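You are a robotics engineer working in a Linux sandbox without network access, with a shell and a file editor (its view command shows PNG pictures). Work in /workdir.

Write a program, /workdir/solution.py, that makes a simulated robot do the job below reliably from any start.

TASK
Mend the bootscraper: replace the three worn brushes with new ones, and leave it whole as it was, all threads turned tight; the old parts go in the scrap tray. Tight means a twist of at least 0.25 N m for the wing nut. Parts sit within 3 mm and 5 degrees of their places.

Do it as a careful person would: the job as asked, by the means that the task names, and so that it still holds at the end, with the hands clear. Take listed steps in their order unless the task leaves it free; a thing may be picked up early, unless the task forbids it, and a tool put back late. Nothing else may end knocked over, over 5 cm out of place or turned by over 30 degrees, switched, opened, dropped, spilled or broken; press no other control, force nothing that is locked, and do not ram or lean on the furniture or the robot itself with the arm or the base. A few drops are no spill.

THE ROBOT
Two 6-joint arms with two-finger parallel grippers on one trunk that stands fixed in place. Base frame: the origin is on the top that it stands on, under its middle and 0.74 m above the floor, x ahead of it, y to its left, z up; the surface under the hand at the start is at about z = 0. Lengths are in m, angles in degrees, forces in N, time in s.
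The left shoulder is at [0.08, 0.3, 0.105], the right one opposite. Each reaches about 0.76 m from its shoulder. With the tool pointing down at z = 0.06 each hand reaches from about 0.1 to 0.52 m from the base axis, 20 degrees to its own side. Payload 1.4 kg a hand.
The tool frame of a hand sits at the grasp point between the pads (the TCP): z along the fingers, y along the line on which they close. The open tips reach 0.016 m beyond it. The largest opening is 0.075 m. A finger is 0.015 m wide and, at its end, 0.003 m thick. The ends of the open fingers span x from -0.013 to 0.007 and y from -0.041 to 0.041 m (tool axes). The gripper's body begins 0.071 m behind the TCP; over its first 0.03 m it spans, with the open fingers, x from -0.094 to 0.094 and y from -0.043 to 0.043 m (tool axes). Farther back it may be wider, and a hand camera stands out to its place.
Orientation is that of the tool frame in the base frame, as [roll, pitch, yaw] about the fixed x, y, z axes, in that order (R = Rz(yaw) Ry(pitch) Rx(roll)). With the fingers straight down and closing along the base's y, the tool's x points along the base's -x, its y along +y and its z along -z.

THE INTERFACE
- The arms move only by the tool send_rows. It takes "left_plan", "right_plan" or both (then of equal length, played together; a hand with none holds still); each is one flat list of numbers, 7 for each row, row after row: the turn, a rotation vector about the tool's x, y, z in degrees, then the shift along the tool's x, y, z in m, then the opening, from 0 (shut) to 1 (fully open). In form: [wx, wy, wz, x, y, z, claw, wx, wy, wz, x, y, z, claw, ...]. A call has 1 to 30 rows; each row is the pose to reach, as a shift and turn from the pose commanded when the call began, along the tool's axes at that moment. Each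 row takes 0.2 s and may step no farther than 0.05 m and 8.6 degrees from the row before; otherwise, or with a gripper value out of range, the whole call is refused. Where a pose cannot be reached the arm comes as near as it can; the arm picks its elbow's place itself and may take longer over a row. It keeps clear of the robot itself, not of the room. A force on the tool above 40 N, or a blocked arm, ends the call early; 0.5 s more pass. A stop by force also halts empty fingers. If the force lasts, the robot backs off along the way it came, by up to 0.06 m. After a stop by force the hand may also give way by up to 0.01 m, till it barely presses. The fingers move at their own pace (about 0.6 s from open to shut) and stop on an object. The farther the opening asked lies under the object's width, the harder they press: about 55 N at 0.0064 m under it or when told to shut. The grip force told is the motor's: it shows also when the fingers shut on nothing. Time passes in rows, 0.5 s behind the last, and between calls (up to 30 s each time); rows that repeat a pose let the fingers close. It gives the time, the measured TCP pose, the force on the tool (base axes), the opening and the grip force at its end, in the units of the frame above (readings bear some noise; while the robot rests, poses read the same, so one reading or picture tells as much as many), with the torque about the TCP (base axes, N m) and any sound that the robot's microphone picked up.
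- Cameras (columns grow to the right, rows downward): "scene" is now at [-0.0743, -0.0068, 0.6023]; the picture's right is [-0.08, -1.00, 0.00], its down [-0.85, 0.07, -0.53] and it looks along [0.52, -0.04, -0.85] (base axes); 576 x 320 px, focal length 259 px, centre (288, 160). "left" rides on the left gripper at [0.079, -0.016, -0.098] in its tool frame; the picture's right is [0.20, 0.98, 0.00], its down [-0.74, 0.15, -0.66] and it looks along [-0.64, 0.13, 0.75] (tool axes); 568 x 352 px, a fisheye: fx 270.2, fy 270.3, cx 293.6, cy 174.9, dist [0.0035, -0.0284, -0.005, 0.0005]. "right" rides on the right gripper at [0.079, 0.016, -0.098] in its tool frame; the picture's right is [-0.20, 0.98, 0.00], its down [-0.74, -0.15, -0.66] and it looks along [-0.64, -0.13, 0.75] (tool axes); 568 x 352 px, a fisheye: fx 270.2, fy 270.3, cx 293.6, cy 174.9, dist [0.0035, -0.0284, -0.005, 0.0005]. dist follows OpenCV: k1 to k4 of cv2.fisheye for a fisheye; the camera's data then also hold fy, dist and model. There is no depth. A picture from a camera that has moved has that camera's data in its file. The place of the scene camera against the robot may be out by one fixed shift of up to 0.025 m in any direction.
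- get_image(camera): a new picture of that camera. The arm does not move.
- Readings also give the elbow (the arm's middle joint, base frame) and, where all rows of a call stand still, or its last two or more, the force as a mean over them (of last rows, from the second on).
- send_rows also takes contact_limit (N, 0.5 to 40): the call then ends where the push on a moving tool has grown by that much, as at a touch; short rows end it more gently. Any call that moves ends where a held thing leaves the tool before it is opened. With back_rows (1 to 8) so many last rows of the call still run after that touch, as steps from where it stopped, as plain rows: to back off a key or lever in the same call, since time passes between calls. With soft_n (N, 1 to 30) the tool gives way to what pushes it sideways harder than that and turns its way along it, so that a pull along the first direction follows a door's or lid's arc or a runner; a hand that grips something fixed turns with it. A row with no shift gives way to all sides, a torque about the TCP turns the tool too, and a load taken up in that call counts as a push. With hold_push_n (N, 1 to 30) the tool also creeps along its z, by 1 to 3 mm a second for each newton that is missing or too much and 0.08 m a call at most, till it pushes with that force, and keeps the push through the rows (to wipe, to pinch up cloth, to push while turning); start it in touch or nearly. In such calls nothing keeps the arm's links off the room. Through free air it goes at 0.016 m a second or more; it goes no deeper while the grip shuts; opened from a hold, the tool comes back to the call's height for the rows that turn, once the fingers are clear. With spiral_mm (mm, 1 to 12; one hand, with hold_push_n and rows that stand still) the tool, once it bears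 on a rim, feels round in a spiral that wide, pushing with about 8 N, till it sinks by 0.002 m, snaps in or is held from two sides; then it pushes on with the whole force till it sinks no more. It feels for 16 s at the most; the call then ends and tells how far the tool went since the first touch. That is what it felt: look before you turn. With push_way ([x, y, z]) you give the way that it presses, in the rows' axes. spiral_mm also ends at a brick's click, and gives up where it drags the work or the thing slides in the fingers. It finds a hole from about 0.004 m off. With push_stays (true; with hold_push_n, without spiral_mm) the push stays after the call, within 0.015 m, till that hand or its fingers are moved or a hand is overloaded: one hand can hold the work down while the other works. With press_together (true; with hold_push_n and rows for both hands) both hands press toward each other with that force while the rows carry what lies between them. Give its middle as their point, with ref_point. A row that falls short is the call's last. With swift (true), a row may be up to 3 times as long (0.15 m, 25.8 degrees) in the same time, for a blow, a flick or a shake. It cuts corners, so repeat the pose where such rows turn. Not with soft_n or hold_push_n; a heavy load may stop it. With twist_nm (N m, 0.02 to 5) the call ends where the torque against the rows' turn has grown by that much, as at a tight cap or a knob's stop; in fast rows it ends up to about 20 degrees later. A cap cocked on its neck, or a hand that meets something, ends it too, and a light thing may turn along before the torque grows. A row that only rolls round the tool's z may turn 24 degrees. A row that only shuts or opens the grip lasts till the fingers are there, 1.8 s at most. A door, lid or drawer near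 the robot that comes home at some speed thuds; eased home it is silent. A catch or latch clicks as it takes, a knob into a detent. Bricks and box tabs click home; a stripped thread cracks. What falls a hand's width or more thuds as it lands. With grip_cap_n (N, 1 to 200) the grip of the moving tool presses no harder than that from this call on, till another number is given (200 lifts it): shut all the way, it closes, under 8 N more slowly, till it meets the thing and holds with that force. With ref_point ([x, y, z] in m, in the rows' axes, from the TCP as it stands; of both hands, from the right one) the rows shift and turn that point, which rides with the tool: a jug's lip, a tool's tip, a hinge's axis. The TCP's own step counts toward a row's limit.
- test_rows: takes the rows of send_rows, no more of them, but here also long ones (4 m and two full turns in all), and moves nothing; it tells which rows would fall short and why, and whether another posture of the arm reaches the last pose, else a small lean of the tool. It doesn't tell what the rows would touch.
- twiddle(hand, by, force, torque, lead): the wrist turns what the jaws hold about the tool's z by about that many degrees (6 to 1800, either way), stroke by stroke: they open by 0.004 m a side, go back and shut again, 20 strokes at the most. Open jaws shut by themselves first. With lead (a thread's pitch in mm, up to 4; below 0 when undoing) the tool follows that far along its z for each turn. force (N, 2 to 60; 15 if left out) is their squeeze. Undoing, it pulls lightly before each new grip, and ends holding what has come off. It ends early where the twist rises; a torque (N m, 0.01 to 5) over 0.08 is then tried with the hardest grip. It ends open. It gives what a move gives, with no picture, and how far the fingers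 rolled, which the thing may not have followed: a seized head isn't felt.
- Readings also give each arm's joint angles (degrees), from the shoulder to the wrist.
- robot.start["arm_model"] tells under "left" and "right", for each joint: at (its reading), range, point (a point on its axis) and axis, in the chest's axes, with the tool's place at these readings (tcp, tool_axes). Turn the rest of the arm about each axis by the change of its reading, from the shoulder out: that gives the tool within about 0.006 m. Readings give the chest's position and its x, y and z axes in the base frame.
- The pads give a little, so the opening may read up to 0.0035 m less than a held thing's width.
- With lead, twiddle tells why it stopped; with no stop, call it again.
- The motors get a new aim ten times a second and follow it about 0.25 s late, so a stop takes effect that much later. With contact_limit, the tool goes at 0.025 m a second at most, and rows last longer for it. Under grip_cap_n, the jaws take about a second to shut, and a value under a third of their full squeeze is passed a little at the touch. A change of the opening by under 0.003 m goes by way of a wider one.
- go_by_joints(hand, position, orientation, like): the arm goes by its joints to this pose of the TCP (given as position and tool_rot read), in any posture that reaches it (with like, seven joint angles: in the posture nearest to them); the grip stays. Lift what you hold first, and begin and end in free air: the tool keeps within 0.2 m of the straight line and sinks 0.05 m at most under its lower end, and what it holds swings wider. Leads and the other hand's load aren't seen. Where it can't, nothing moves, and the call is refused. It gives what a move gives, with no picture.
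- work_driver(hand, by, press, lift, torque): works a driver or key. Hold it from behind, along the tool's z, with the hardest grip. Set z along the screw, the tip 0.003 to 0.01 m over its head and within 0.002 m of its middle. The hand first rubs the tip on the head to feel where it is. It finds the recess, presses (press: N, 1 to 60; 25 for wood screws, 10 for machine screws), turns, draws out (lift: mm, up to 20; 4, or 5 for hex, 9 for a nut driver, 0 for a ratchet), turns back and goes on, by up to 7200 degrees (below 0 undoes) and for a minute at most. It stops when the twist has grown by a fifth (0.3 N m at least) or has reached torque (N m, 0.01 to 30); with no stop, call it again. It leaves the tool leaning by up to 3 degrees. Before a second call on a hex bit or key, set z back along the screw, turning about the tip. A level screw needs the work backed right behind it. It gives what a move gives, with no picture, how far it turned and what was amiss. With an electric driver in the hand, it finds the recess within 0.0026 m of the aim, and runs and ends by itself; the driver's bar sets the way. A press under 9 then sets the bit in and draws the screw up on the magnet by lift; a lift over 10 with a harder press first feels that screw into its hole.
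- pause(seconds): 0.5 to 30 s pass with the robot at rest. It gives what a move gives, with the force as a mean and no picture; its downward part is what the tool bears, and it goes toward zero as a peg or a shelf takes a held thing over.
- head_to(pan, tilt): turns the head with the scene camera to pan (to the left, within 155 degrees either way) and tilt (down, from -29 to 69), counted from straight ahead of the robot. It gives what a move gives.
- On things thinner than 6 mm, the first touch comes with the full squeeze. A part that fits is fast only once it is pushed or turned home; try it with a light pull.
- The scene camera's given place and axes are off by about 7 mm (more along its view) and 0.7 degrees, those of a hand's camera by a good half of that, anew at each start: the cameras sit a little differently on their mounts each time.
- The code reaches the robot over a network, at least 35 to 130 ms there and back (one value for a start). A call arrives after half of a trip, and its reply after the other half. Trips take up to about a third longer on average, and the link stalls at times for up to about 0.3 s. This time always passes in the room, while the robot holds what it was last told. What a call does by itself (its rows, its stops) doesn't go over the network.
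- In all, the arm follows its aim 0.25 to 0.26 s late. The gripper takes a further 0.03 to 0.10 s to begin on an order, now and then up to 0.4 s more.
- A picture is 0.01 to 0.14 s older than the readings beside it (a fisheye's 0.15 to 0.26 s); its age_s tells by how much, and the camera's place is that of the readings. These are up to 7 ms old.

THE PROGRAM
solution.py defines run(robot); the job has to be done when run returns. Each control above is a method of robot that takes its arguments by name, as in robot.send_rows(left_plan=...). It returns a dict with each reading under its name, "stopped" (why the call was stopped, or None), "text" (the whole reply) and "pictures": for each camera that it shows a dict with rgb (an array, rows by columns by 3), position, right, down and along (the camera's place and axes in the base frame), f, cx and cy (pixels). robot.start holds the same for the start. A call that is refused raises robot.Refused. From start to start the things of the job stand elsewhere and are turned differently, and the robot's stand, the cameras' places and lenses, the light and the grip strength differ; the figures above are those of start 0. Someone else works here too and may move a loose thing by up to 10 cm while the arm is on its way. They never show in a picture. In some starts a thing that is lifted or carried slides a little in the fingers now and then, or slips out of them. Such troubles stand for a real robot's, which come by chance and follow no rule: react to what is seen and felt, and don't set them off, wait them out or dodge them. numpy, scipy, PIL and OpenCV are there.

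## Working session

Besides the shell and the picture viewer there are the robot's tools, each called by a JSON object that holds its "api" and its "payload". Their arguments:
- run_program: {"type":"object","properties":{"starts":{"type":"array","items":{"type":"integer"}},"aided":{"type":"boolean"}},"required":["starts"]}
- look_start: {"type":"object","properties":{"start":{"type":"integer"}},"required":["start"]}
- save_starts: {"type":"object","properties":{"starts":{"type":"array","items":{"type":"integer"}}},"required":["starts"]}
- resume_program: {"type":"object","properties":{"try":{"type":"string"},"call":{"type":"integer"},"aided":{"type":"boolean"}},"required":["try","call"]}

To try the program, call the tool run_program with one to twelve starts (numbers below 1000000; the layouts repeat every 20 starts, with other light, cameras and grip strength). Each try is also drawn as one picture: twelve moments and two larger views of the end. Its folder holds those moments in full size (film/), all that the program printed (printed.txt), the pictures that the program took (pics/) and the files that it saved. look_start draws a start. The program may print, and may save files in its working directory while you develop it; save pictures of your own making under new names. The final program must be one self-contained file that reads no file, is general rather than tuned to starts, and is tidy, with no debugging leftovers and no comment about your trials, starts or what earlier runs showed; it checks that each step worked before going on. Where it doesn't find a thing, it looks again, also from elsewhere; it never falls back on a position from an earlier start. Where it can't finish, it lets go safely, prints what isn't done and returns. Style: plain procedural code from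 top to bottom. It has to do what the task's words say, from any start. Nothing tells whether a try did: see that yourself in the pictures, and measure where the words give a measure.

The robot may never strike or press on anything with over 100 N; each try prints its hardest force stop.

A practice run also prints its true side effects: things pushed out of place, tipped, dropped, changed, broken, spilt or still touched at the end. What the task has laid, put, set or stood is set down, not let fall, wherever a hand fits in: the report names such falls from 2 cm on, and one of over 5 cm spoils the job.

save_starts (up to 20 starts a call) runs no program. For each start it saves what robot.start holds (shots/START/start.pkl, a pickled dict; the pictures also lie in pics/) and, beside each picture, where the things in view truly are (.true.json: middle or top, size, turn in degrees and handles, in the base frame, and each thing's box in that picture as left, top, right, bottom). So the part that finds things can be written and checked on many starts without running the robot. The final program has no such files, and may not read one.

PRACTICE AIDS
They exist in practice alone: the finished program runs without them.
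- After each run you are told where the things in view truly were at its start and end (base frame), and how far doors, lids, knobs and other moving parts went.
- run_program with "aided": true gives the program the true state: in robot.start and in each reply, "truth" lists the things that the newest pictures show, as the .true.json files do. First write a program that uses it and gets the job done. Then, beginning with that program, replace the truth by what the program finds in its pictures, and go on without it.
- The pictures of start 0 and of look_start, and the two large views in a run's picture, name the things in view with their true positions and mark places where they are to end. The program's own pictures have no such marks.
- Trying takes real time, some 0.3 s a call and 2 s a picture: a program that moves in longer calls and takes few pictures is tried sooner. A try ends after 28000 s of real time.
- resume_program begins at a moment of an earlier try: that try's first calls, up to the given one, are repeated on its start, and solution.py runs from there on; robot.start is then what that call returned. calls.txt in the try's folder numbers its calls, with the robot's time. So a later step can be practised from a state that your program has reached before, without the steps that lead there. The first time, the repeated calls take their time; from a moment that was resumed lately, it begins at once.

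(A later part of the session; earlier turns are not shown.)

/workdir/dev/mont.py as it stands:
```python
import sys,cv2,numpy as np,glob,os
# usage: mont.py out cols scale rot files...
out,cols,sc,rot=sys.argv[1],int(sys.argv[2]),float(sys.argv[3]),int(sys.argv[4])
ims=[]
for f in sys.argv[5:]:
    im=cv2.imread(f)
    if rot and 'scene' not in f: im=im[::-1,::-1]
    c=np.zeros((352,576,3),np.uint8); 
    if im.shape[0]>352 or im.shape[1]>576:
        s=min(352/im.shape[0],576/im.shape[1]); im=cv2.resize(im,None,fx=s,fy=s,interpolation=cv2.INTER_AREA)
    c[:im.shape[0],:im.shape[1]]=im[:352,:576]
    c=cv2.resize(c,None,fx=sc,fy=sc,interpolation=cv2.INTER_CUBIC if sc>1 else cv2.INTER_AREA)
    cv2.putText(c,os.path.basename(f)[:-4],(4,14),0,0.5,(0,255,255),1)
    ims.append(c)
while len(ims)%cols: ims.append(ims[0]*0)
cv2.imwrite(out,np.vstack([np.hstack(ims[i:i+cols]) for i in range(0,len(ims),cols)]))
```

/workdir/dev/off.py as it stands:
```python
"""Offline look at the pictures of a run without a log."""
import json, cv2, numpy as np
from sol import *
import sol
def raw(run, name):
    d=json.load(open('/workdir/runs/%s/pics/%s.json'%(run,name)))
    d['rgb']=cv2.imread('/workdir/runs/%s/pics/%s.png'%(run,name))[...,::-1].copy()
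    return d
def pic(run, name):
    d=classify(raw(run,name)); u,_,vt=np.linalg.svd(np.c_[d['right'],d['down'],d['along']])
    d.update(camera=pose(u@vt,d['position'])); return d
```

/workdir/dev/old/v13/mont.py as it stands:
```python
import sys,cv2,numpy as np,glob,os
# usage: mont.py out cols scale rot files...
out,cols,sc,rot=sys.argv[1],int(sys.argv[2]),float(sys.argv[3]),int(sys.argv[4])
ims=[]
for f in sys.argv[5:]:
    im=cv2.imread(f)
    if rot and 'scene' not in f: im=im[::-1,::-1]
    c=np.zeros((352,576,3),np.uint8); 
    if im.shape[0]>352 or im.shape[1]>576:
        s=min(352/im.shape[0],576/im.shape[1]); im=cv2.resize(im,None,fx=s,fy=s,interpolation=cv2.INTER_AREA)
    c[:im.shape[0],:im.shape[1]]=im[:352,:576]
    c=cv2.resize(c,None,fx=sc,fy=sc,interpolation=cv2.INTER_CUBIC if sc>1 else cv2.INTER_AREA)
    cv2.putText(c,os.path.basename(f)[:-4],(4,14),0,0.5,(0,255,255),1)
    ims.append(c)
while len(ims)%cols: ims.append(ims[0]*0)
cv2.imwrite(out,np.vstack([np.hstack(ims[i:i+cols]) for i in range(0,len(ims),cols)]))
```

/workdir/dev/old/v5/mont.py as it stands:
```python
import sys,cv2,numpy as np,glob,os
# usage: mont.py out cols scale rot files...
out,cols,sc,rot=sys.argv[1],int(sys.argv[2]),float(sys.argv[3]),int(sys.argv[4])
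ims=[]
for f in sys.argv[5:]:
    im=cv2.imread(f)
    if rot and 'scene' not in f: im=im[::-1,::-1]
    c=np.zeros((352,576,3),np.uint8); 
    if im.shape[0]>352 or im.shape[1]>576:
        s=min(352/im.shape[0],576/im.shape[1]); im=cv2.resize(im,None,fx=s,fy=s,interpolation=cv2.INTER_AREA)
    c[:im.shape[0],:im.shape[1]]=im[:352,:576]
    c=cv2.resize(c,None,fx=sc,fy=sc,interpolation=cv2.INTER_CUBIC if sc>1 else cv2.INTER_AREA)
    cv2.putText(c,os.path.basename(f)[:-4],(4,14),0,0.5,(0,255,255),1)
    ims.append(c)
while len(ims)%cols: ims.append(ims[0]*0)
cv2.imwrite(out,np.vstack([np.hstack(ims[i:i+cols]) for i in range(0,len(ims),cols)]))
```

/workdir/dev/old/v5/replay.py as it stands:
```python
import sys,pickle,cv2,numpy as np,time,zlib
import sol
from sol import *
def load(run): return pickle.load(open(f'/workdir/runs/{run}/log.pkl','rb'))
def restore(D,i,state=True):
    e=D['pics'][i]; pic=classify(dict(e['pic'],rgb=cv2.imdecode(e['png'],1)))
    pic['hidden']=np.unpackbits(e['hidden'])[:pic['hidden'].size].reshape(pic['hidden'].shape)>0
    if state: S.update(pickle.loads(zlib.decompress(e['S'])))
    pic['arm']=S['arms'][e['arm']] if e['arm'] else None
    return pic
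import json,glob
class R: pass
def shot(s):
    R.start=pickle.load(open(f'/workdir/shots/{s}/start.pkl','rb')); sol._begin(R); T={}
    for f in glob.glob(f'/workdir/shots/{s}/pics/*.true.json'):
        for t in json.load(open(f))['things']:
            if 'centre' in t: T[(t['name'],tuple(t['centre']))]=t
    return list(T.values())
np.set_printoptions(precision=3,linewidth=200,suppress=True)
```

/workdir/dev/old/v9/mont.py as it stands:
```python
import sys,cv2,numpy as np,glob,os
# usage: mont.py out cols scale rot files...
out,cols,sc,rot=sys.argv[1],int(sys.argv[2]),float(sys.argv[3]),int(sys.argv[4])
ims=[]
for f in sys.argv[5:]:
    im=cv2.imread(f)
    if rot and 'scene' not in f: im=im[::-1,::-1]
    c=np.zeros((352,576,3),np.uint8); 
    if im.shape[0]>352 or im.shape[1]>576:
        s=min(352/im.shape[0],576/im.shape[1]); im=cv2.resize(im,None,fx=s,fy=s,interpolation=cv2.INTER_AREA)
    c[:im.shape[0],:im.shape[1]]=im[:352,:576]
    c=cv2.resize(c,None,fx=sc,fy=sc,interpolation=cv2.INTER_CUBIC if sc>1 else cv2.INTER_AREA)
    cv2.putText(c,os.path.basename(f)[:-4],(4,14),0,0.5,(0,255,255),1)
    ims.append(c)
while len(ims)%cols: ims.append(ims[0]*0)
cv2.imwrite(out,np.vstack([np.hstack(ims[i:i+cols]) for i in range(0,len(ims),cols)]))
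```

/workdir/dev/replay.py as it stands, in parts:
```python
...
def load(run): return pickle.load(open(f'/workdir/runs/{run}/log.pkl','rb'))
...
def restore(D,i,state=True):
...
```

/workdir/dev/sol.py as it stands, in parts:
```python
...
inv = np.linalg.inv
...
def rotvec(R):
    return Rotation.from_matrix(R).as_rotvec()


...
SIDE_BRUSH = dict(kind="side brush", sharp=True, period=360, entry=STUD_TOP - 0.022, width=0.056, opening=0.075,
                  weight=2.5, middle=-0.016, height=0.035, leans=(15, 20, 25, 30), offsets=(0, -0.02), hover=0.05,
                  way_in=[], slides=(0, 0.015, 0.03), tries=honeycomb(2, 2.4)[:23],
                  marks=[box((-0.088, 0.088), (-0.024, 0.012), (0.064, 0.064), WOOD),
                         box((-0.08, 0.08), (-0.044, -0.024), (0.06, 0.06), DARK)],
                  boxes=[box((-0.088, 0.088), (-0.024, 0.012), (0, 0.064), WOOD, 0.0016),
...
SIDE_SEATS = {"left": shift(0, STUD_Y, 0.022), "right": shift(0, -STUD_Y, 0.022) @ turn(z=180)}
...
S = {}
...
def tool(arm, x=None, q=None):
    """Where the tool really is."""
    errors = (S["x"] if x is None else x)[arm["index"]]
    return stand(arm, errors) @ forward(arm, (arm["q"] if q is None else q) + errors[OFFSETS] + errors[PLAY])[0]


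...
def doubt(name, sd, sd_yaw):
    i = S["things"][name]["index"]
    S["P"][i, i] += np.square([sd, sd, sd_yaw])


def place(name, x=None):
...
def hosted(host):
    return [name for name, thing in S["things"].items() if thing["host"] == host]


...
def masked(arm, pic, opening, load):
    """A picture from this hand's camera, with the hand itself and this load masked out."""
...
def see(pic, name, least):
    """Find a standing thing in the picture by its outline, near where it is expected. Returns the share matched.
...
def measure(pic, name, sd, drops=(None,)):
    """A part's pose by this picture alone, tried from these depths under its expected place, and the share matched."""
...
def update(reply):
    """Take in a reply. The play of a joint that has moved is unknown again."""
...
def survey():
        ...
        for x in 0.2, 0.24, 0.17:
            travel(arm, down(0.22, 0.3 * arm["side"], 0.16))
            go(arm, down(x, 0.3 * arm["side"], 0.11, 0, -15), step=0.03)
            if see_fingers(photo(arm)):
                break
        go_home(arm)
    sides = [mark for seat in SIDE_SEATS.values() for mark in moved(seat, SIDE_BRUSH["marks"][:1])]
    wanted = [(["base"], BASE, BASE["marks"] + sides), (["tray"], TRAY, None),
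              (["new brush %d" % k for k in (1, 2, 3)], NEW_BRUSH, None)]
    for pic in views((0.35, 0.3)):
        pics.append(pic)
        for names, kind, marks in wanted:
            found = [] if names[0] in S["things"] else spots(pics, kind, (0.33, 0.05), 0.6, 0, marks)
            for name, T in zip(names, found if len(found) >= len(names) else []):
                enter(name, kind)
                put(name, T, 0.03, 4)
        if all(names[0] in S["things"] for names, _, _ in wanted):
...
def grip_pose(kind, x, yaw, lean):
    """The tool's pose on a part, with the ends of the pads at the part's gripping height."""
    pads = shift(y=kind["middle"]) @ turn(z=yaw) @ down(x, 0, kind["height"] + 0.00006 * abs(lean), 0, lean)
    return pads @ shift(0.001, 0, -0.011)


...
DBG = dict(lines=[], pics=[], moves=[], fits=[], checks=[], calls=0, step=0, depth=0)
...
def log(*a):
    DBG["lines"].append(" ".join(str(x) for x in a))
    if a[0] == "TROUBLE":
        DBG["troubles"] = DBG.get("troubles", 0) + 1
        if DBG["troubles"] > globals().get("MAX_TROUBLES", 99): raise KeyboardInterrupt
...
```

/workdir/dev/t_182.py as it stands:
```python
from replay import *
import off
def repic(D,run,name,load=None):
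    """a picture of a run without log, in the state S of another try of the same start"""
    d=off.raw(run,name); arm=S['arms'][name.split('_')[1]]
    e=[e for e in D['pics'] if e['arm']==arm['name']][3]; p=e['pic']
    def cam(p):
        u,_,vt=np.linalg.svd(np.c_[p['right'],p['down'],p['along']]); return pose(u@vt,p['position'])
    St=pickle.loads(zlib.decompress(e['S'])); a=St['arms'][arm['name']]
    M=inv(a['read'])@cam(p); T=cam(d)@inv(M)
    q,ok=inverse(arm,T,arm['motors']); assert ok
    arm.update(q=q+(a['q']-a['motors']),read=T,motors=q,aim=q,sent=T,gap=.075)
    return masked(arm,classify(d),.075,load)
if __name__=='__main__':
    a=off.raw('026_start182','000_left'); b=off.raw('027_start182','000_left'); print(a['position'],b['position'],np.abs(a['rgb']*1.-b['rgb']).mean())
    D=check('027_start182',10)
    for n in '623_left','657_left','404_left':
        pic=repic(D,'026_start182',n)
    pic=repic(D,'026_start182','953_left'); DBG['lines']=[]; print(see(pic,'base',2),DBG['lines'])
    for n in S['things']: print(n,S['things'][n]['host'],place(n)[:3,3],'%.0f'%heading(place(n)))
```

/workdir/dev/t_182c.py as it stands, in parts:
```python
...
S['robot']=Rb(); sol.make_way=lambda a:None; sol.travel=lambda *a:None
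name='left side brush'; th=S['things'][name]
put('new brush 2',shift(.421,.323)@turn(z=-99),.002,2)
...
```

View /workdir/pics/m1.png

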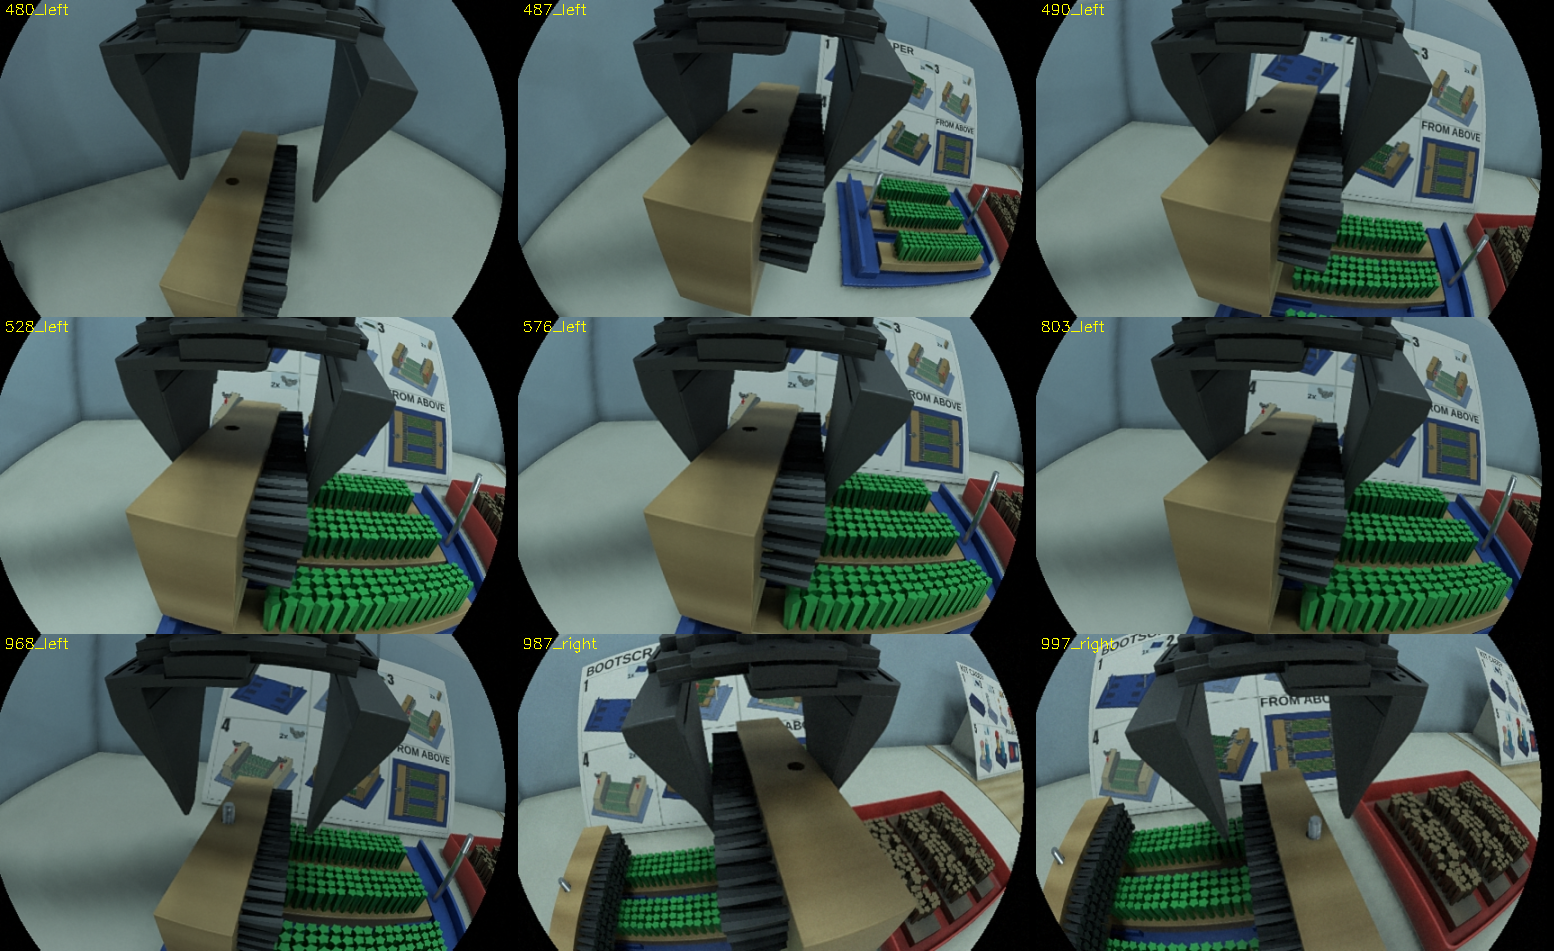

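```bash
cd /workdir/dev; cat > t_173.py <<'EOF'
from t_182 import *
D=load('027_start173'); restore(D,63); name='left side brush'; arm=S['arms']['left']; th=S['things'][name]; seat0=th['seat'].copy()
base=pickle.dumps({k:v for k,v in S.items() if k!='robot'})
def fmt(T): return '%s %s'%((1000*T[:3,3]).round(1),np.degrees(rotvec(T[:3,:3])).round(1))
for n in 487,490,528,535,538,576,602,605,643,649,652,690,715,718,756,762,766,803,829,832,873,879,882,920,945,948:
    S.update(pickle.loads(base)); arm=S['arms']['left']; th=S['things'][name]
    pic=repic(D,'026_start173','%d_left'%n); arm['gap']=.056; pic=masked(arm,pic,.056,None); DBG['lines']=[]
    best=(0,None)
    for lean in 20,25,30:
        for x in 0,-.02:
            th['seat']=inv(grip_pose(SIDE_BRUSH,x,0,lean)); T,sh=measure(pic,name,np.r_[.003,.002,.005,.02,.04,.02]); best=max(best,(sh,inv(tool(arm))@T,lean,x),key=lambda b:b[0])
    th['seat']=best[1]; pic=masked(arm,pic,.056,th); doubt('base',.003,1); s=see(pic,'base',.6)
    print(n,'load %.2f lean %d x %.0f'%(best[0],best[2],1000*best[3]),'base %.2f'%s,fmt(place('base')),'| brush in seat',fmt(inv(place('base')@SIDE_SEATS['left'])@place(name)),flush=True)
    if n in (487,535,602,715,829,945):
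        for k in 1,2,3:
            T,sh=measure(pic,'new brush %d'%k,np.r_[.003,.003,.005,.04,.04,.03]); print('      sole',k,'%.2f'%sh,fmt(inv(place('new brush %d'%k))@T))
EOF
python3 t_173.py 2>&1 | cut -c1-200
```

```text
487 load 0.82 lean 25 x -20 base 0.98 [ 383.6 -109.5    0. ] [ 0.   0.  -0.3] | brush in seat [-124.6  139.6  112.9] [-0.6  0.9 -0.8]
      sole 1 0.00 [ 0. -0.  0.] [-0.  0. -0.]
      sole 2 0.00 [-0.  0.  0.] [ 0. -0. -0.]
      sole 3 0.00 [ 0. -0. -0.] [-0.  0. -0.]
490 load 0.83 lean 25 x -20 base 0.96 [ 384.  -108.3    0. ] [ 0.   0.  -0.1] | brush in seat [ 0.7 -0.8 94.6] [-0.4 -0.1 -0.3]
528 load 0.74 lean 20 x -20 base 0.95 [ 383.  -106.6    0. ] [0.  0.  0.4] | brush in seat [ 1.4  0.7 23.9] [ 0.7  0.6 -3.6]
535 load 0.78 lean 20 x -20 base 0.99 [ 383.1 -110.1    0. ] [ 0.   0.  -0.2] | brush in seat [-37.8 -75.4 118.9] [-9.2 -4.5  0.1]
      sole 1 1.00 [-0.3 -2.2  1. ] [ 0.3  1.1 -0.2]
      sole 2 0.00 [-0. -0. -0.] [-0.  0.  0.]
      sole 3 0.00 [-0.  0.  0.] [ 0. -0.  0.]
538 load 0.81 lean 20 x -20 base 0.98 [ 384.  -108.8    0. ] [ 0.   0.  -0.1] | brush in seat [ 0.5 -0.4 92.2] [ 0.8 -0.1 -0.4]
576 load 0.75 lean 20 x -20 base 0.93 [ 382.1 -108.2    0. ] [0.  0.  0.2] | brush in seat [-0.3  0.8 23.1] [ 0.7  0.6 -4. ]
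602 load 0.66 lean 20 x -20 base 0.99 [ 384.3 -111.1    0. ] [0.  0.  0.3] | brush in seat [  -3.3 -152.1  111.3] [-30.8  -4.9  28.7]
      sole 1 0.83 [-2.3 -3.2  2.9] [1.7 0.2 0.2]
      sole 2 0.00 [0. 0. 0.] [0. 0. 0.]
      sole 3 0.00 [-0. -0. -0.] [-0. -0.  0.]
605 load 0.74 lean 25 x -20 base 0.97 [ 383.3 -107.8    0. ] [0.  0.  0.3] | brush in seat [ 0.4  2.5 92.2] [ 0.8  0.6 -0. ]
643 load 0.70 lean 20 x -20 base 0.86 [ 382.6 -108.4    0. ] [0.  0.  0.1] | brush in seat [-0.7  1.  20.2] [ 0.6  0.3 -3.4]
649 load 0.75 lean 20 x -20 base 0.99 [ 384.2 -111.5    0. ] [0.  0.  0.4] | brush in seat [-121.7 -152.5  116.1] [-15.5  -3.4  -0.6]
652 load 0.74 lean 20 x -20 base 0.97 [ 383.2 -107.8    0. ] [0.  0.  0.3] | brush in seat [ 0.2  1.  94.6] [ 0.3  0.1 -0.1]
690 load 0.67 lean 20 x -20 base 0.89 [ 381.8 -108.6    0. ] [0.  0.  0.4] | brush in seat [-2.   0.6  7.9] [ 0.1  0.9 -0.5]
715 load 0.76 lean 20 x -20 base 0.98 [ 382.1 -113.1    0. ] [0.  0.  0.8] | brush in seat [-116.8 -148.2  113.5] [-15.   -3.4  -0.5]
      sole 1 0.00 [-0.  0. -0.] [0. 0. 0.]
      sole 2 0.00 [ 0. -0. -0.] [-0. -0.  0.]
      sole 3 0.00 [-0.  0. -0.] [0. 0. 0.]
718 load 0.75 lean 20 x -20 base 0.98 [ 383.1 -108.1    0. ] [0.  0.  0.7] | brush in seat [-0.9  2.1 90.7] [0.6 0.4 0.2]
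756 load 0.74 lean 20 x -20 base 0.91 [ 383.6 -108.1    0. ] [0.  0.  0.9] | brush in seat [-1.6  0.8 21. ] [ 0.4  0.6 -3.6]
762 load 0.74 lean 20 x -20 base 0.99 [ 382.9 -112.5    0. ] [0. 0. 1.] | brush in seat [-117.6 -153.5  113.3] [-16.   -3.   -0.7]
766 load 0.73 lean 20 x -20 base 0.97 [ 382.9 -108.2    0. ] [0.  0.  0.6] | brush in seat [-0.7  3.1 95.7] [-0.1 -0.2  0.4]
803 load 0.71 lean 20 x -20 base 0.96 [ 383.4 -108.     0. ] [0. 0. 1.] | brush in seat [-0.7  1.4 19.6] [ 0.5  0.7 -3.2]
829 load 0.77 lean 30 x -20 base 1.00 [ 382.4 -112.6    0. ] [0. 0. 1.] | brush in seat [-119.4 -147.7  116.2] [-15.6  -2.6  -0. ]
      sole 1 0.00 [0. 0. 0.] [0. 0. 0.]
      sole 2 0.00 [ 0.  0. -0.] [-0. -0.  0.]
      sole 3 0.00 [ 0.  0. -0.] [0. 0. 0.]
832 load 0.76 lean 20 x -20 base 0.98 [ 383.  -108.1    0. ] [0.  0.  0.7] | brush in seat [-4.3  0.4 96.1] [-0.1 -0.1  0.2]
873 load 0.69 lean 20 x -20 base 0.88 [ 383.4 -108.6    0. ] [0.  0.  0.9] | brush in seat [-2.   0.7 22. ] [ 0.1  0.4 -3.3]
879 load 0.79 lean 20 x -20 base 0.98 [ 382.5 -112.8    0. ] [0.  0.  1.1] | brush in seat [-119.5 -151.   111.5] [-15.9  -2.8  -0.5]
882 load 0.75 lean 25 x -20 base 0.97 [ 383.  -108.1    0. ] [0.  0.  0.7] | brush in seat [-0.7  0.5 95.5] [-0.2 -0.   0.5]
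920 load 0.68 lean 20 x -20 base 0.87 [ 383.5 -108.3    0. ] [0. 0. 1.] | brush in seat [-1.3  0.8 22.7] [ 0.4  0.6 -3.2]
945 load 0.77 lean 30 x -20 base 0.98 [ 382.1 -113.     0. ] [0. 0. 1.] | brush in seat [-119.2 -150.6  111.9] [-16.1  -2.4   0.1]
      sole 1 0.00 [ 0. -0.  0.] [-0. -0.  0.]
      sole 2 0.00 [0. 0. 0.] [0. 0. 0.]
      sole 3 0.00 [-0. -0.  0.] [-0. -0.  0.]
948 load 0.75 lean 20 x -20 base 0.98 [ 383.  -108.3    0. ] [0.  0.  0.7] | brush in seat [-1.7  1.4 95.7] [-0.   0.2  0.3]
```

```bash
cd /workdir/runs/026_start173/pics; python3 - <<'EOF'
import cv2,numpy as np
def g(n,box,s):
    im=cv2.imread(n)[::-1,::-1]; x0,y0,x1,y1=box; im=cv2.resize(im[y0:y1,x0:x1],None,fx=s,fy=s,interpolation=cv2.INTER_CUBIC); cv2.putText(im,n,(4,16),0,.6,(0,255,255),1); return im
a=[g('487_left.png',(340,170,540,340),3.75),g('../../027_start173/pics/'+sorted(f for f in __import__('os').listdir('../../027_start173/pics') if f.endswith('png') and not f.startswith('000'))[62],(340,170,540,340),3.75)]
b=[g('472_left.png',(84,20,484,352),1.875),g('444_right.png',(84,20,484,352),1.875)]
cv2.imwrite('/workdir/pics/m1.png',np.vstack([np.hstack(a),np.hstack(b)]))
EOF
```

```text
(no output)
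```

View /workdir/pics/m1.png

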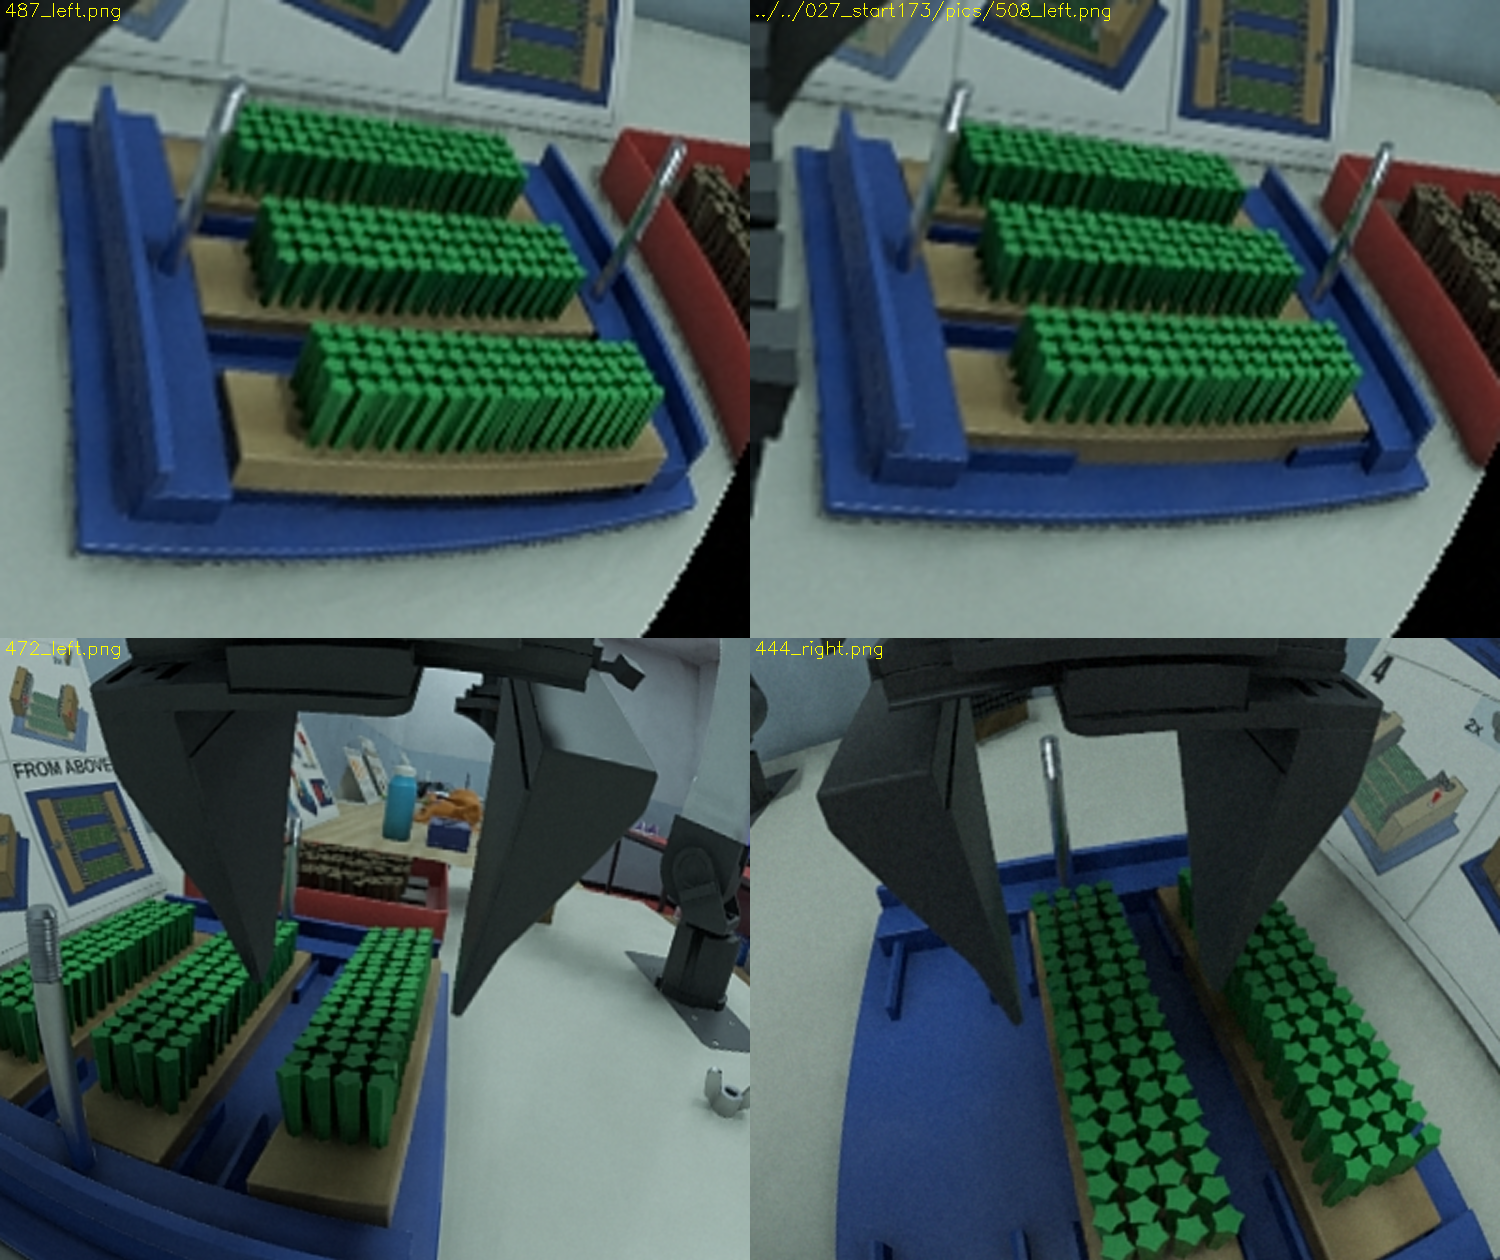

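```bash
cd /workdir/dev; cat > t_173b.py <<'EOF'
from t_182 import *
D=load('027_start173'); L=D['lines']
k=[i for i,l in enumerate(L) if l.startswith('STEP 11')][0]; print('\n'.join(l[:200] for l in L[k:k+62] if not l.startswith(('    off','  TEST',' travel'))))
def fmt(T): return '%s %s'%((1000*T[:3,3]).round(1),np.degrees(rotvec(T[:3,:3])).round(1))
restore(D,60); name=[n for n in hosted('base') if S['things'][n]['seat'][0,3]<-.05][0]
pic=repic(D,'026_start173','472_left'); pic=masked(S['arms']['left'],pic,.052,None); DBG['lines']=[]; doubt('base',.002,.5)
print(name,see(pic,'base',.75)); T,sh=measure(pic,name,np.r_[0.003, 0.003, 0.005, 0.04, 0.04, 0.03]); print(sh,fmt(inv(place(name))@T)); 
T,sh=measure(pic,name,np.r_[0.003, 0.006, 0.005, 0.15, 0.04, 0.03]); print(sh,fmt(inv(place(name))@T)); 
print('\n'.join(DBG['lines']))
EOF
python3 t_173b.py; cd ../runs; for f in 02[12457]*/log.txt; do grep -B3 "^  measure" $f | awk '/see base/{b=1} /^  measure/{if(b&&$0!~/, /)print; b=0} /^--/{b=0}'; done > /tmp/seats.txt; wc -l /tmp/seats.txt; grep "new brush" /tmp/seats.txt | sed "s/.*\['//" | sort | cut -c1-70 | head -20;  grep "side brush" /tmp/seats.txt | sed "s/.*\['//" | sort | cut -c1-70 | head -8
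```

```text
STEP 11 call 396 bring ('new brush 1', 'base') cpu 48
t622 c397 r [ 200.2 -440.2  149.3] yaw -44.9 z [-0.5  0.4] lag [ 0.4  0.   0.3 -0.4 -0.3 -0.4] F [-2.8  1.  -1.8] Mz 0.0 gap 52.1 0.0   
GRIP new brush 1 left [-0.066  0.     0.019] lean 30 -10
  lookouts 3 [('1.1', array([-40.,  -0.,  80.]), 1), ('1.3', array([-80.,  -0.,  80.]), 2)]
t626 c400 l [586.7 295.5 104.8] yaw -60.9 z [22.5  6.8] lag [-0.  -0.1 -1.5  1.2 -0.2  0.3] F [-5.6  0.7 -0.7] Mz -0.01 gap 74.9 0.0   
PHOTO 53 left
  spots [('0.88', array([649., 196.,   0.]), -62)]
   fit 1.00 surprise 0.0 [-0.  0.  0.] [0. 0. 0.]
  see new brush 1
   fit 0.94 surprise 0.4 [-4.7 -1.   0.5] [ 0.1 -0.  -0. ]
t629 c403 l [619.2 257.6  77.1] yaw -63.8 z [ 24.7 -20.2] lag [ 0.4 -0.5 -0.9  1.1  0.4 -0.4] F [ 1.3 -0.1  1.9] Mz -0.03 gap 74.9 0.0   
PHOTO 54 left
  see new brush 1
   fit 0.84 surprise 5.2 [ 2.1 -1.9  0.6] [-0.  -0.1 -0.5]
   fit 0.91 surprise 2.1 [ 2.7 -2.   0.6] [ 0.1 -0.2 -0.7]
      TRUE new brush 1 [644. 198.  19.] -62.0 0 est-true [1.4 0.4 0. ] -0.5 base [0.385, -0.108] -90.0 est-true [-3.6 -0.4]
t632 c406 l [614.3 257.3  25.5] yaw -62.6 z [ 22.  -20.6] lag [-0.2 -1.5 -0.5  0.8  0.2  0.4] F [-5.7  0.8  3.8] Mz -0.01 gap 74.9 0.0   
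t634 c407 l [614.5 256.4  23.5] yaw -62.6 z [ 21.9 -20.9] lag [-0.2 -1.3 -0.4  0.5 -0.1  0.3] F [-4.2  0.6  2.6] Mz 0.03 gap 40.3 57.9 {'grip_cap_n': 200}  
      TRUE new brush 1 [648. 198.  19.] -61.0 1 est-true [2.3 3.2 0.5] 3.4 base [0.385, -0.108] -90.0 est-true [-3.6 -0.4]
t635 c408 l [614.7 256.2  32.4] yaw -62.3 z [ 21.3 -21. ] lag [-0.2  0.5  0.1  0.6 -0.1  0.4] F [ 8.1 -0.2 -0.3] Mz -0.01 gap 40.3 57.7   
      TRUE new brush 1 [648. 198.  26.] -61.0 1 est-true [2.4 3.  1.9] 3.3 base [0.385, -0.108] -90.0 est-true [-3.6 -0.4]
  PARK new brush 1 [180.  40.] room 0.02
t639 c410 l [179.  107.8  41.3] yaw -89.9 z [ -0.2 -28.8] lag [-0.7 -0.6 -0.3  1.7 -0.1 -0.7] F [1.2 0.2 0.9] Mz -0.04 gap 39.9 56.3   
PHOTO 55 left
  measure new brush 1 ['0.63', '0.65', '0.62', '0.64', '0.28'] [0.3 0.2 0.8] [-0.1  0.4 -0.1] sd [1.2 0.6 1.1]
      TRUE new brush 1 [180.  41.  39.] -93.0 7 est-true [-0.9  0.7 -1.7] 2.8 base [0.385, -0.108] -90.0 est-true [-3.6 -0.4]
t642 c413 l [176.5 110.5  22.7] yaw -89.6 z [ -0.6 -28.4] lag [-0.4 -1.1 -1.6  1.9  0.2 -0.5] F [0.2 1.1 9.5] Mz 0.01 gap 39.9 55.8   
      TRUE new brush 1 [178.  44.  21.] -92.0 7 est-true [-1.3  0.4 -2.9] 1.9 base [0.385, -0.108] -90.0 est-true [-3.6 -0.4]
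  short 0.4
t643 c414 l [176.6 110.6  22.7] yaw -89.6 z [ -0.5 -28.4] lag [-0.4 -0.6 -0.5  0.4  0.2 -0.4] F [-0.8 -0.4  2.5] Mz 0.01 gap 39.9 55.3   
t644 c415 l [176.6 110.6  22.7] yaw -89.5 z [ -0.5 -28.4] lag [-0.4 -0.6 -0.4  0.3  0.3 -0.3] F [0.5 0.7 1.2] Mz -0.01 gap 52.1 0.1 {'grip_cap_n': 200}  
      TRUE new brush 1 [180.  44.  19.] -92.0 0 est-true [-3.5  0.8 -0. ] 1.9 base [0.385, -0.108] -90.0 est-true [-3.6 -0.4]
t646 c416 l [175.9 111.2  74. ] yaw -89.6 z [ -0.4 -28.5] lag [ 0.4  0.2  0.5 -0.1  0.5  0.4] F [-0.1 -1.5 -1.6] Mz 0.02 gap 52.1 0.0   
      TRUE new brush 1 [180.  44.  19.] -92.0 0 est-true [-3.5  0.8 -0. ] 1.9 base [0.385, -0.108] -90.0 est-true [-3.6 -0.4]
t651 c417 l [199.5 329.1 151.6] yaw 11.5 z [-0.1  0.1] lag [ 0.3  0.5  0.2 -0.2 -0.2  0.3] F [ 2.8 -2.  -1.2] Mz 0.02 gap 52.1 0.0   
GRIP new brush 1 right [ 0.003 -0.     0.02 ] lean 10 0
  lookouts 3 [('0.8', array([-40.,  -0.,  80.]), 0), ('1.0', array([-80.,   0.,  80.]), 0)]
t657 c420 r [175.8   4.3  97.5] yaw 89.9 z [ 0.5 -8.3] lag [-0.2 -0.4  0.2 -0.8 -0.6  0.5] F [-0.1 -1.1  0.3] Mz -0.05 gap 74.9 0.0   
PHOTO 56 right
  spots [('0.88', array([173.,  42.,   0.]), 86)]
   fit 1.00 surprise 0.0 [0. 0. 0.] [-0.  0.  0.]
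  see new brush 1
   fit 0.99 surprise 0.5 [-0.4  0.6 -0.3] [-0.  -0.   1.6]
t660 c423 r [173.8  38.8  69.5] yaw 87.7 z [0.1 9.7] lag [-0.2 -0.6 -1.   0.8  0.1 -0.6] F [-0.1 -1.7  1.2] Mz 0.01 gap 74.9 0.0   
PHOTO 57 right
new brush 1 0.8067226890756303
0.5064935064935064 [ 0.2 -4.4  1.9] [-0.2  1.1  0.1]
0.953125 [  1.4 -10.2   8. ] [-7.8 -0.4 -2.9]
  see base
   fit 0.81 surprise 1.0 [1.8 1.3 0. ] [ 0.1 -0.1 -0.3]
   fit 0.80 surprise 0.7 [1.8 1.5 0.1] [ 0.1 -0.3 -0.3]
  measure new brush 1 ['0.51'] [ 0.2 -4.4  1.9] [-0.2  1.1  0.1] sd [2.2 1.1 2.3]
  measure new brush 1 ['0.95'] [  1.4 -10.2   8. ] [-7.8 -0.4 -2.9] sd [1.6 0.3 1.3]
175 /tmp/seats.txt
0.60'] [ 0.   1.  -1.2] [ 2.3 -0.9 -0.5] sd [1.8 0.8 2. ]
0.89'] [-4.   0.5 -0.7] [-0.5 -2.1  0. ] sd [2.  0.4 1.3]
0.90'] [-1.4  0.8 -1. ] [ 0.5  0.5 -0. ] sd [1.4 0.6 1.3]
0.95'] [-0.2  0.6  1.4] [ 0.1 -0.5  0.2] sd [1.3 0.6 1.1]
0.96'] [ 0.6  1.2 -0.1] [ 1.3 -0.5  0.3] sd [1.2 0.3 0.9]
0.96'] [ 4.6 -0.3 -1.8] [ 0.6  1.4 -0.2] sd [1.5 1.1 1.4]
0.96'] [1.3 1.6 2.8] [0.5 0.4 0.2] sd [1.4 0.5 1.2]
0.97'] [ 1.8 -0.4  0.4] [ 0.3 -0.6 -0.6] sd [1.3 0.6 1. ]
0.97'] [-0.1  1.   0.5] [0.5 0.  0. ] sd [1.3 0.3 1.6]
0.97'] [-3.5 -0.5 -1.9] [-0.1 -1.4 -0.1] sd [2.  0.4 1.3]
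0.97'] [0.3 0.1 1.1] [ 0.1 -0.4  0.2] sd [1.3 0.6 1.1]
0.97'] [0.7 0.8 0.1] [ 0.7 -0.5  0.5] sd [1.2 0.5 0.9]
0.98'] [-0.7 -0.9  0.4] [ 0.5  0.2 -0.3] sd [1.2 0.6 1. ]
0.98'] [-1.9 -0.7  0.2] [0.6 0.  0.3] sd [1.3 0.6 1. ]
0.98'] [-3.1 -0.   1. ] [-0.5 -0.3  0.1] sd [1.4 0.8 1.4]
0.98'] [-4.5  1.  -0.9] [ 0.3 -1.1  0.2] sd [1.3 0.4 1.2]
0.98'] [0.7 1.1 2.3] [ 0.6 -0.4  0.1] sd [1.7 0.6 1.3]
0.99'] [ 0.1 -0.1  0.4] [-0.1 -0.2 -0.2] sd [1.5 0.8 1.2]
0.99'] [ 0.1 -0.2  0.1] [-0.4 -0.3 -0.2] sd [1.4 0.6 1.1]
0.99'] [ 0.1 -0.7  0.6] [-0.4 -0.1 -0. ] sd [1.9 0.6 1.1]
0.89'] [1.  0.2 0.8] [0.4 0.5 0.2] sd [2.1 1.8 0.8]
0.90'] [-1.  -0.5  0.7] [-0.3  0.9  0.3] sd [2.  1.8 0.8]
0.90'] [0.5 0.4 0.6] [ 0.6  0.  -0.3] sd [0.9 1.5 0.7]
0.90'] [0.8 0.1 0.6] [ 0.3 -0.1  0. ] sd [1.3 1.7 1.3]
0.92'] [ 1.7  0.6 -0.1] [0.5 0.6 0.3] sd [2.2 1.7 0.6]
0.92'] [0.6 0.  0.3] [0.  0.2 0.1] sd [1.9 1.7 0.7]
0.93'] [ 1.1  0.5 -0. ] [0.4 0.4 0.1] sd [2.1 1.6 0.6]
0.93'] [-1.6 -0.3  0.7] [-0.3  1.2  0.3] sd [2.  1.7 0.8]
```

```bash
cd /workdir/runs; python3 - <<'EOF'
import glob,re
for f in sorted(glob.glob('0[12]*/log.txt')):
    if int(f[:3])<18: continue
    L=open(f).read().split('\n'); ks=[i for i,l in enumerate(L) if l.startswith(('GRIP','STEP'))]+[len(L)]
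    for a,b in zip(ks,ks[1:]):
        l=L[a]
        if l.startswith(('GRIP new','GRIP left side','GRIP right side')) and (l.split()[-1]!='0' or abs(float(l.split('[')[1].split()[0]))>.05):
            seg=L[a:b]; park=any(m.startswith('  PARK') for m in seg); ms=[i for i,m in enumerate(seg) if m.startswith('  measure') and ', ' in m]
            tr=[m for m in seg[ms[-1]:] if 'TRUE' in m][:1] if ms else []
            print(f[:12],l[5:],'PARK' if park else 'seat',[m[8:40] for m in seg if m.startswith('TROUBLE')],[max(re.findall(r"'(.*?)'",seg[i])) for i in ms],[re.sub(r'\s+',' ',t.split(']',1)[1].split('base')[0]) for t in tr])
EOF
grep -B12 "\['0.60'\] \[ 0.   1.  -1.2\]" 02*/log.txt | cut -c1-190; grep -A1 "\['0.60'\] \[ 0.   1.  -1.2\]" 02*/log.txt | tail -1 | cut -c1-190
```

```text
019_start83/ new brush 2 left [-0.019  0.     0.02 ] lean 0 5 seat [] ['0.71', '0.72'] [' -90.0 4 est-true [ 0. -3.3 -2. ] -0.5 ']
019_start84/ new brush 2 left [0.032 0.    0.02 ] lean 10 -10 seat [] ['0.48', '0.49'] [' 89.0 7 est-true [-2.3 -3.4 -2.1] 1.3 ']
019_start87/ left side brush left [-0.004 -0.016  0.046] lean 15 -14 seat ['the left side brush did not go d'] ['0.53', '0.47', '0.57', '0.50', '0.53'] [' 90.0 2 est-true [ 5.4 -0.6 -0.3] 89.8 ']
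019_start93/ new brush 2 left [-0.066  0.     0.019] lean 30 -10 PARK [] ['0.50'] [' -94.0 7 est-true [ 4.6 -0.4 -2.4] 3.7 ']
020_start103 new brush 2 left [-0.019  0.     0.02 ] lean 0 5 seat ['the new brush 2 has shifted in t'] [] []
020_start104 new brush 3 left [-0.019  0.     0.02 ] lean 0 -10 seat [] ['0.44', '0.47'] [' 90.0 8 est-true [-2.3 -1.6 -2.9] 0.2 ']
020_start113 new brush 3 left [-0.041  0.     0.019] lean 30 -14 seat ['the new brush 3 did not go down '] ['0.50', '0.54', '0.60', '0.65', '0.61'] [' -91.0 4 est-true [-2.4 -2.7 -0.5] 0.9 ']
021_start123 new brush 2 left [-0.034  0.     0.02 ] lean 0 5 PARK [] ['0.97'] [' -90.0 2 est-true [-1.3 -1.2 -3.6] 0.1 ']
021_start124 new brush 3 left [0.032 0.    0.02 ] lean 10 -10 seat [] ['0.36', '0.43'] [' 89.0 8 est-true [-3.7 -0.9 0.1] 1.2 ']
022_start143 new brush 2 left [-0.034  0.     0.02 ] lean 0 5 PARK [] ['0.93'] [' -90.0 4 est-true [-2. -1.4 -3.2] -0.0 ']
022_start144 new brush 3 left [0.032 0.    0.02 ] lean 10 -10 seat [] ['0.41', '0.44'] [' 90.0 5 est-true [-3.9 -2.1 0.1] 0.1 ']
022_start153 new brush 2 left [-0.041  0.     0.019] lean 30 -14 seat [] ['0.40', '0.49', '0.51'] [' -91.0 14 est-true [-5.8 -1.3 -4. ] 0.9 ']
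024_start133 new brush 2 left [-0.066  0.     0.019] lean 30 -14 seat [] ['0.68', '0.71'] [' -91.0 6 est-true [-0.7 -1.4 0.5] 0.7 ']
025_start143 new brush 2 left [-0.034  0.     0.02 ] lean 0 5 PARK [] ['0.99'] [' -90.0 0 est-true [-2.1 -0.5 -3.5] 0.3 ']
027_start173 new brush 1 left [-0.066  0.     0.019] lean 30 -10 PARK [] ['0.65'] [' -93.0 7 est-true [-0.9 0.7 -1.7] 2.8 ']
022_start153/log.txt-PHOTO 56 left
022_start153/log.txt-  measure new brush 2 ['0.36', '0.47', '0.51', '0.34', '0.27'] [-0.   0.4  0.6] [-0.1 -0.9  0.1] sd [1.5 0.7 1.1]
022_start153/log.txt-t615 c416 l [318.2 -68.7  35. ] yaw -89.5 z [ -0.6 -29.1] lag [-0.4 -1.  -0.7 -0.3 -0.5  0.4] F [-2.6  4.2  1.4] Mz 0.06 gap 39.7 55.5   
022_start153/log.txt-    off [-0.1 -0.1  0.1] [-0.1 -0.  -0. ]
022_start153/log.txt-t616 c417 l [316.9 -68.8  34.2] yaw -89.7 z [ -0.6 -28.8] lag [-0.1 -1.  -0.5 -0.3 -0.1  0.4] F [0.1 0.3 0.8] Mz 0.04 gap 51.8 0.1 {'grip_cap_n': 200}  
022_start153/log.txt-      TRUE new brush 2 [ 325. -108.   31.] -91.0 14 est-true [-5.8 -1.3 -4. ] 0.9 base [0.385, -0.108] -90.0 est-true [-3.8 -1.5]
022_start153/log.txt-t618 c418 l [317.6 -70.1  86.4] yaw -89.9 z [ -0.5 -28.9] lag [ 0.4  1.1  0.  -0.1  0.1  0.3] F [ 0.2 -0.7 -1.5] Mz 0.0 gap 51.8 0.1   
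022_start153/log.txt-    off [ 0.6 -1.3  2.2] [-0.1 -0.2 -0.1]
022_start153/log.txt-PHOTO 57 left
022_start153/log.txt-  see base
022_start153/log.txt-   fit 0.82 surprise 1.1 [-0.5  0.4 -0.7] [ 0.2  0.1 -0. ]
022_start153/log.txt-   fit 0.82 surprise 0.3 [-0.6  0.9 -0.8] [ 0.2 -0.  -0. ]
022_start153/log.txt:  measure new brush 2 ['0.60'] [ 0.   1.  -1.2] [ 2.3 -0.9 -0.5] sd [1.8 0.8 2. ]
022_start153/log.txt-      TRUE new brush 2 [ 324. -108.   31.] -90.0 13 est-true [-4.8 -1.4 -4. ] -0.2 base [0.385, -0.108] -90.0 est-true [-3.8 -1.6]
```

```bash
cd /workdir/runs/026_start173/pics; python3 ../../../dev/mont.py /workdir/pics/m1.png 2 1.3 1 450_left.png 453_left.png 461_left.png 464_left.png
```

```text
(no output)
```

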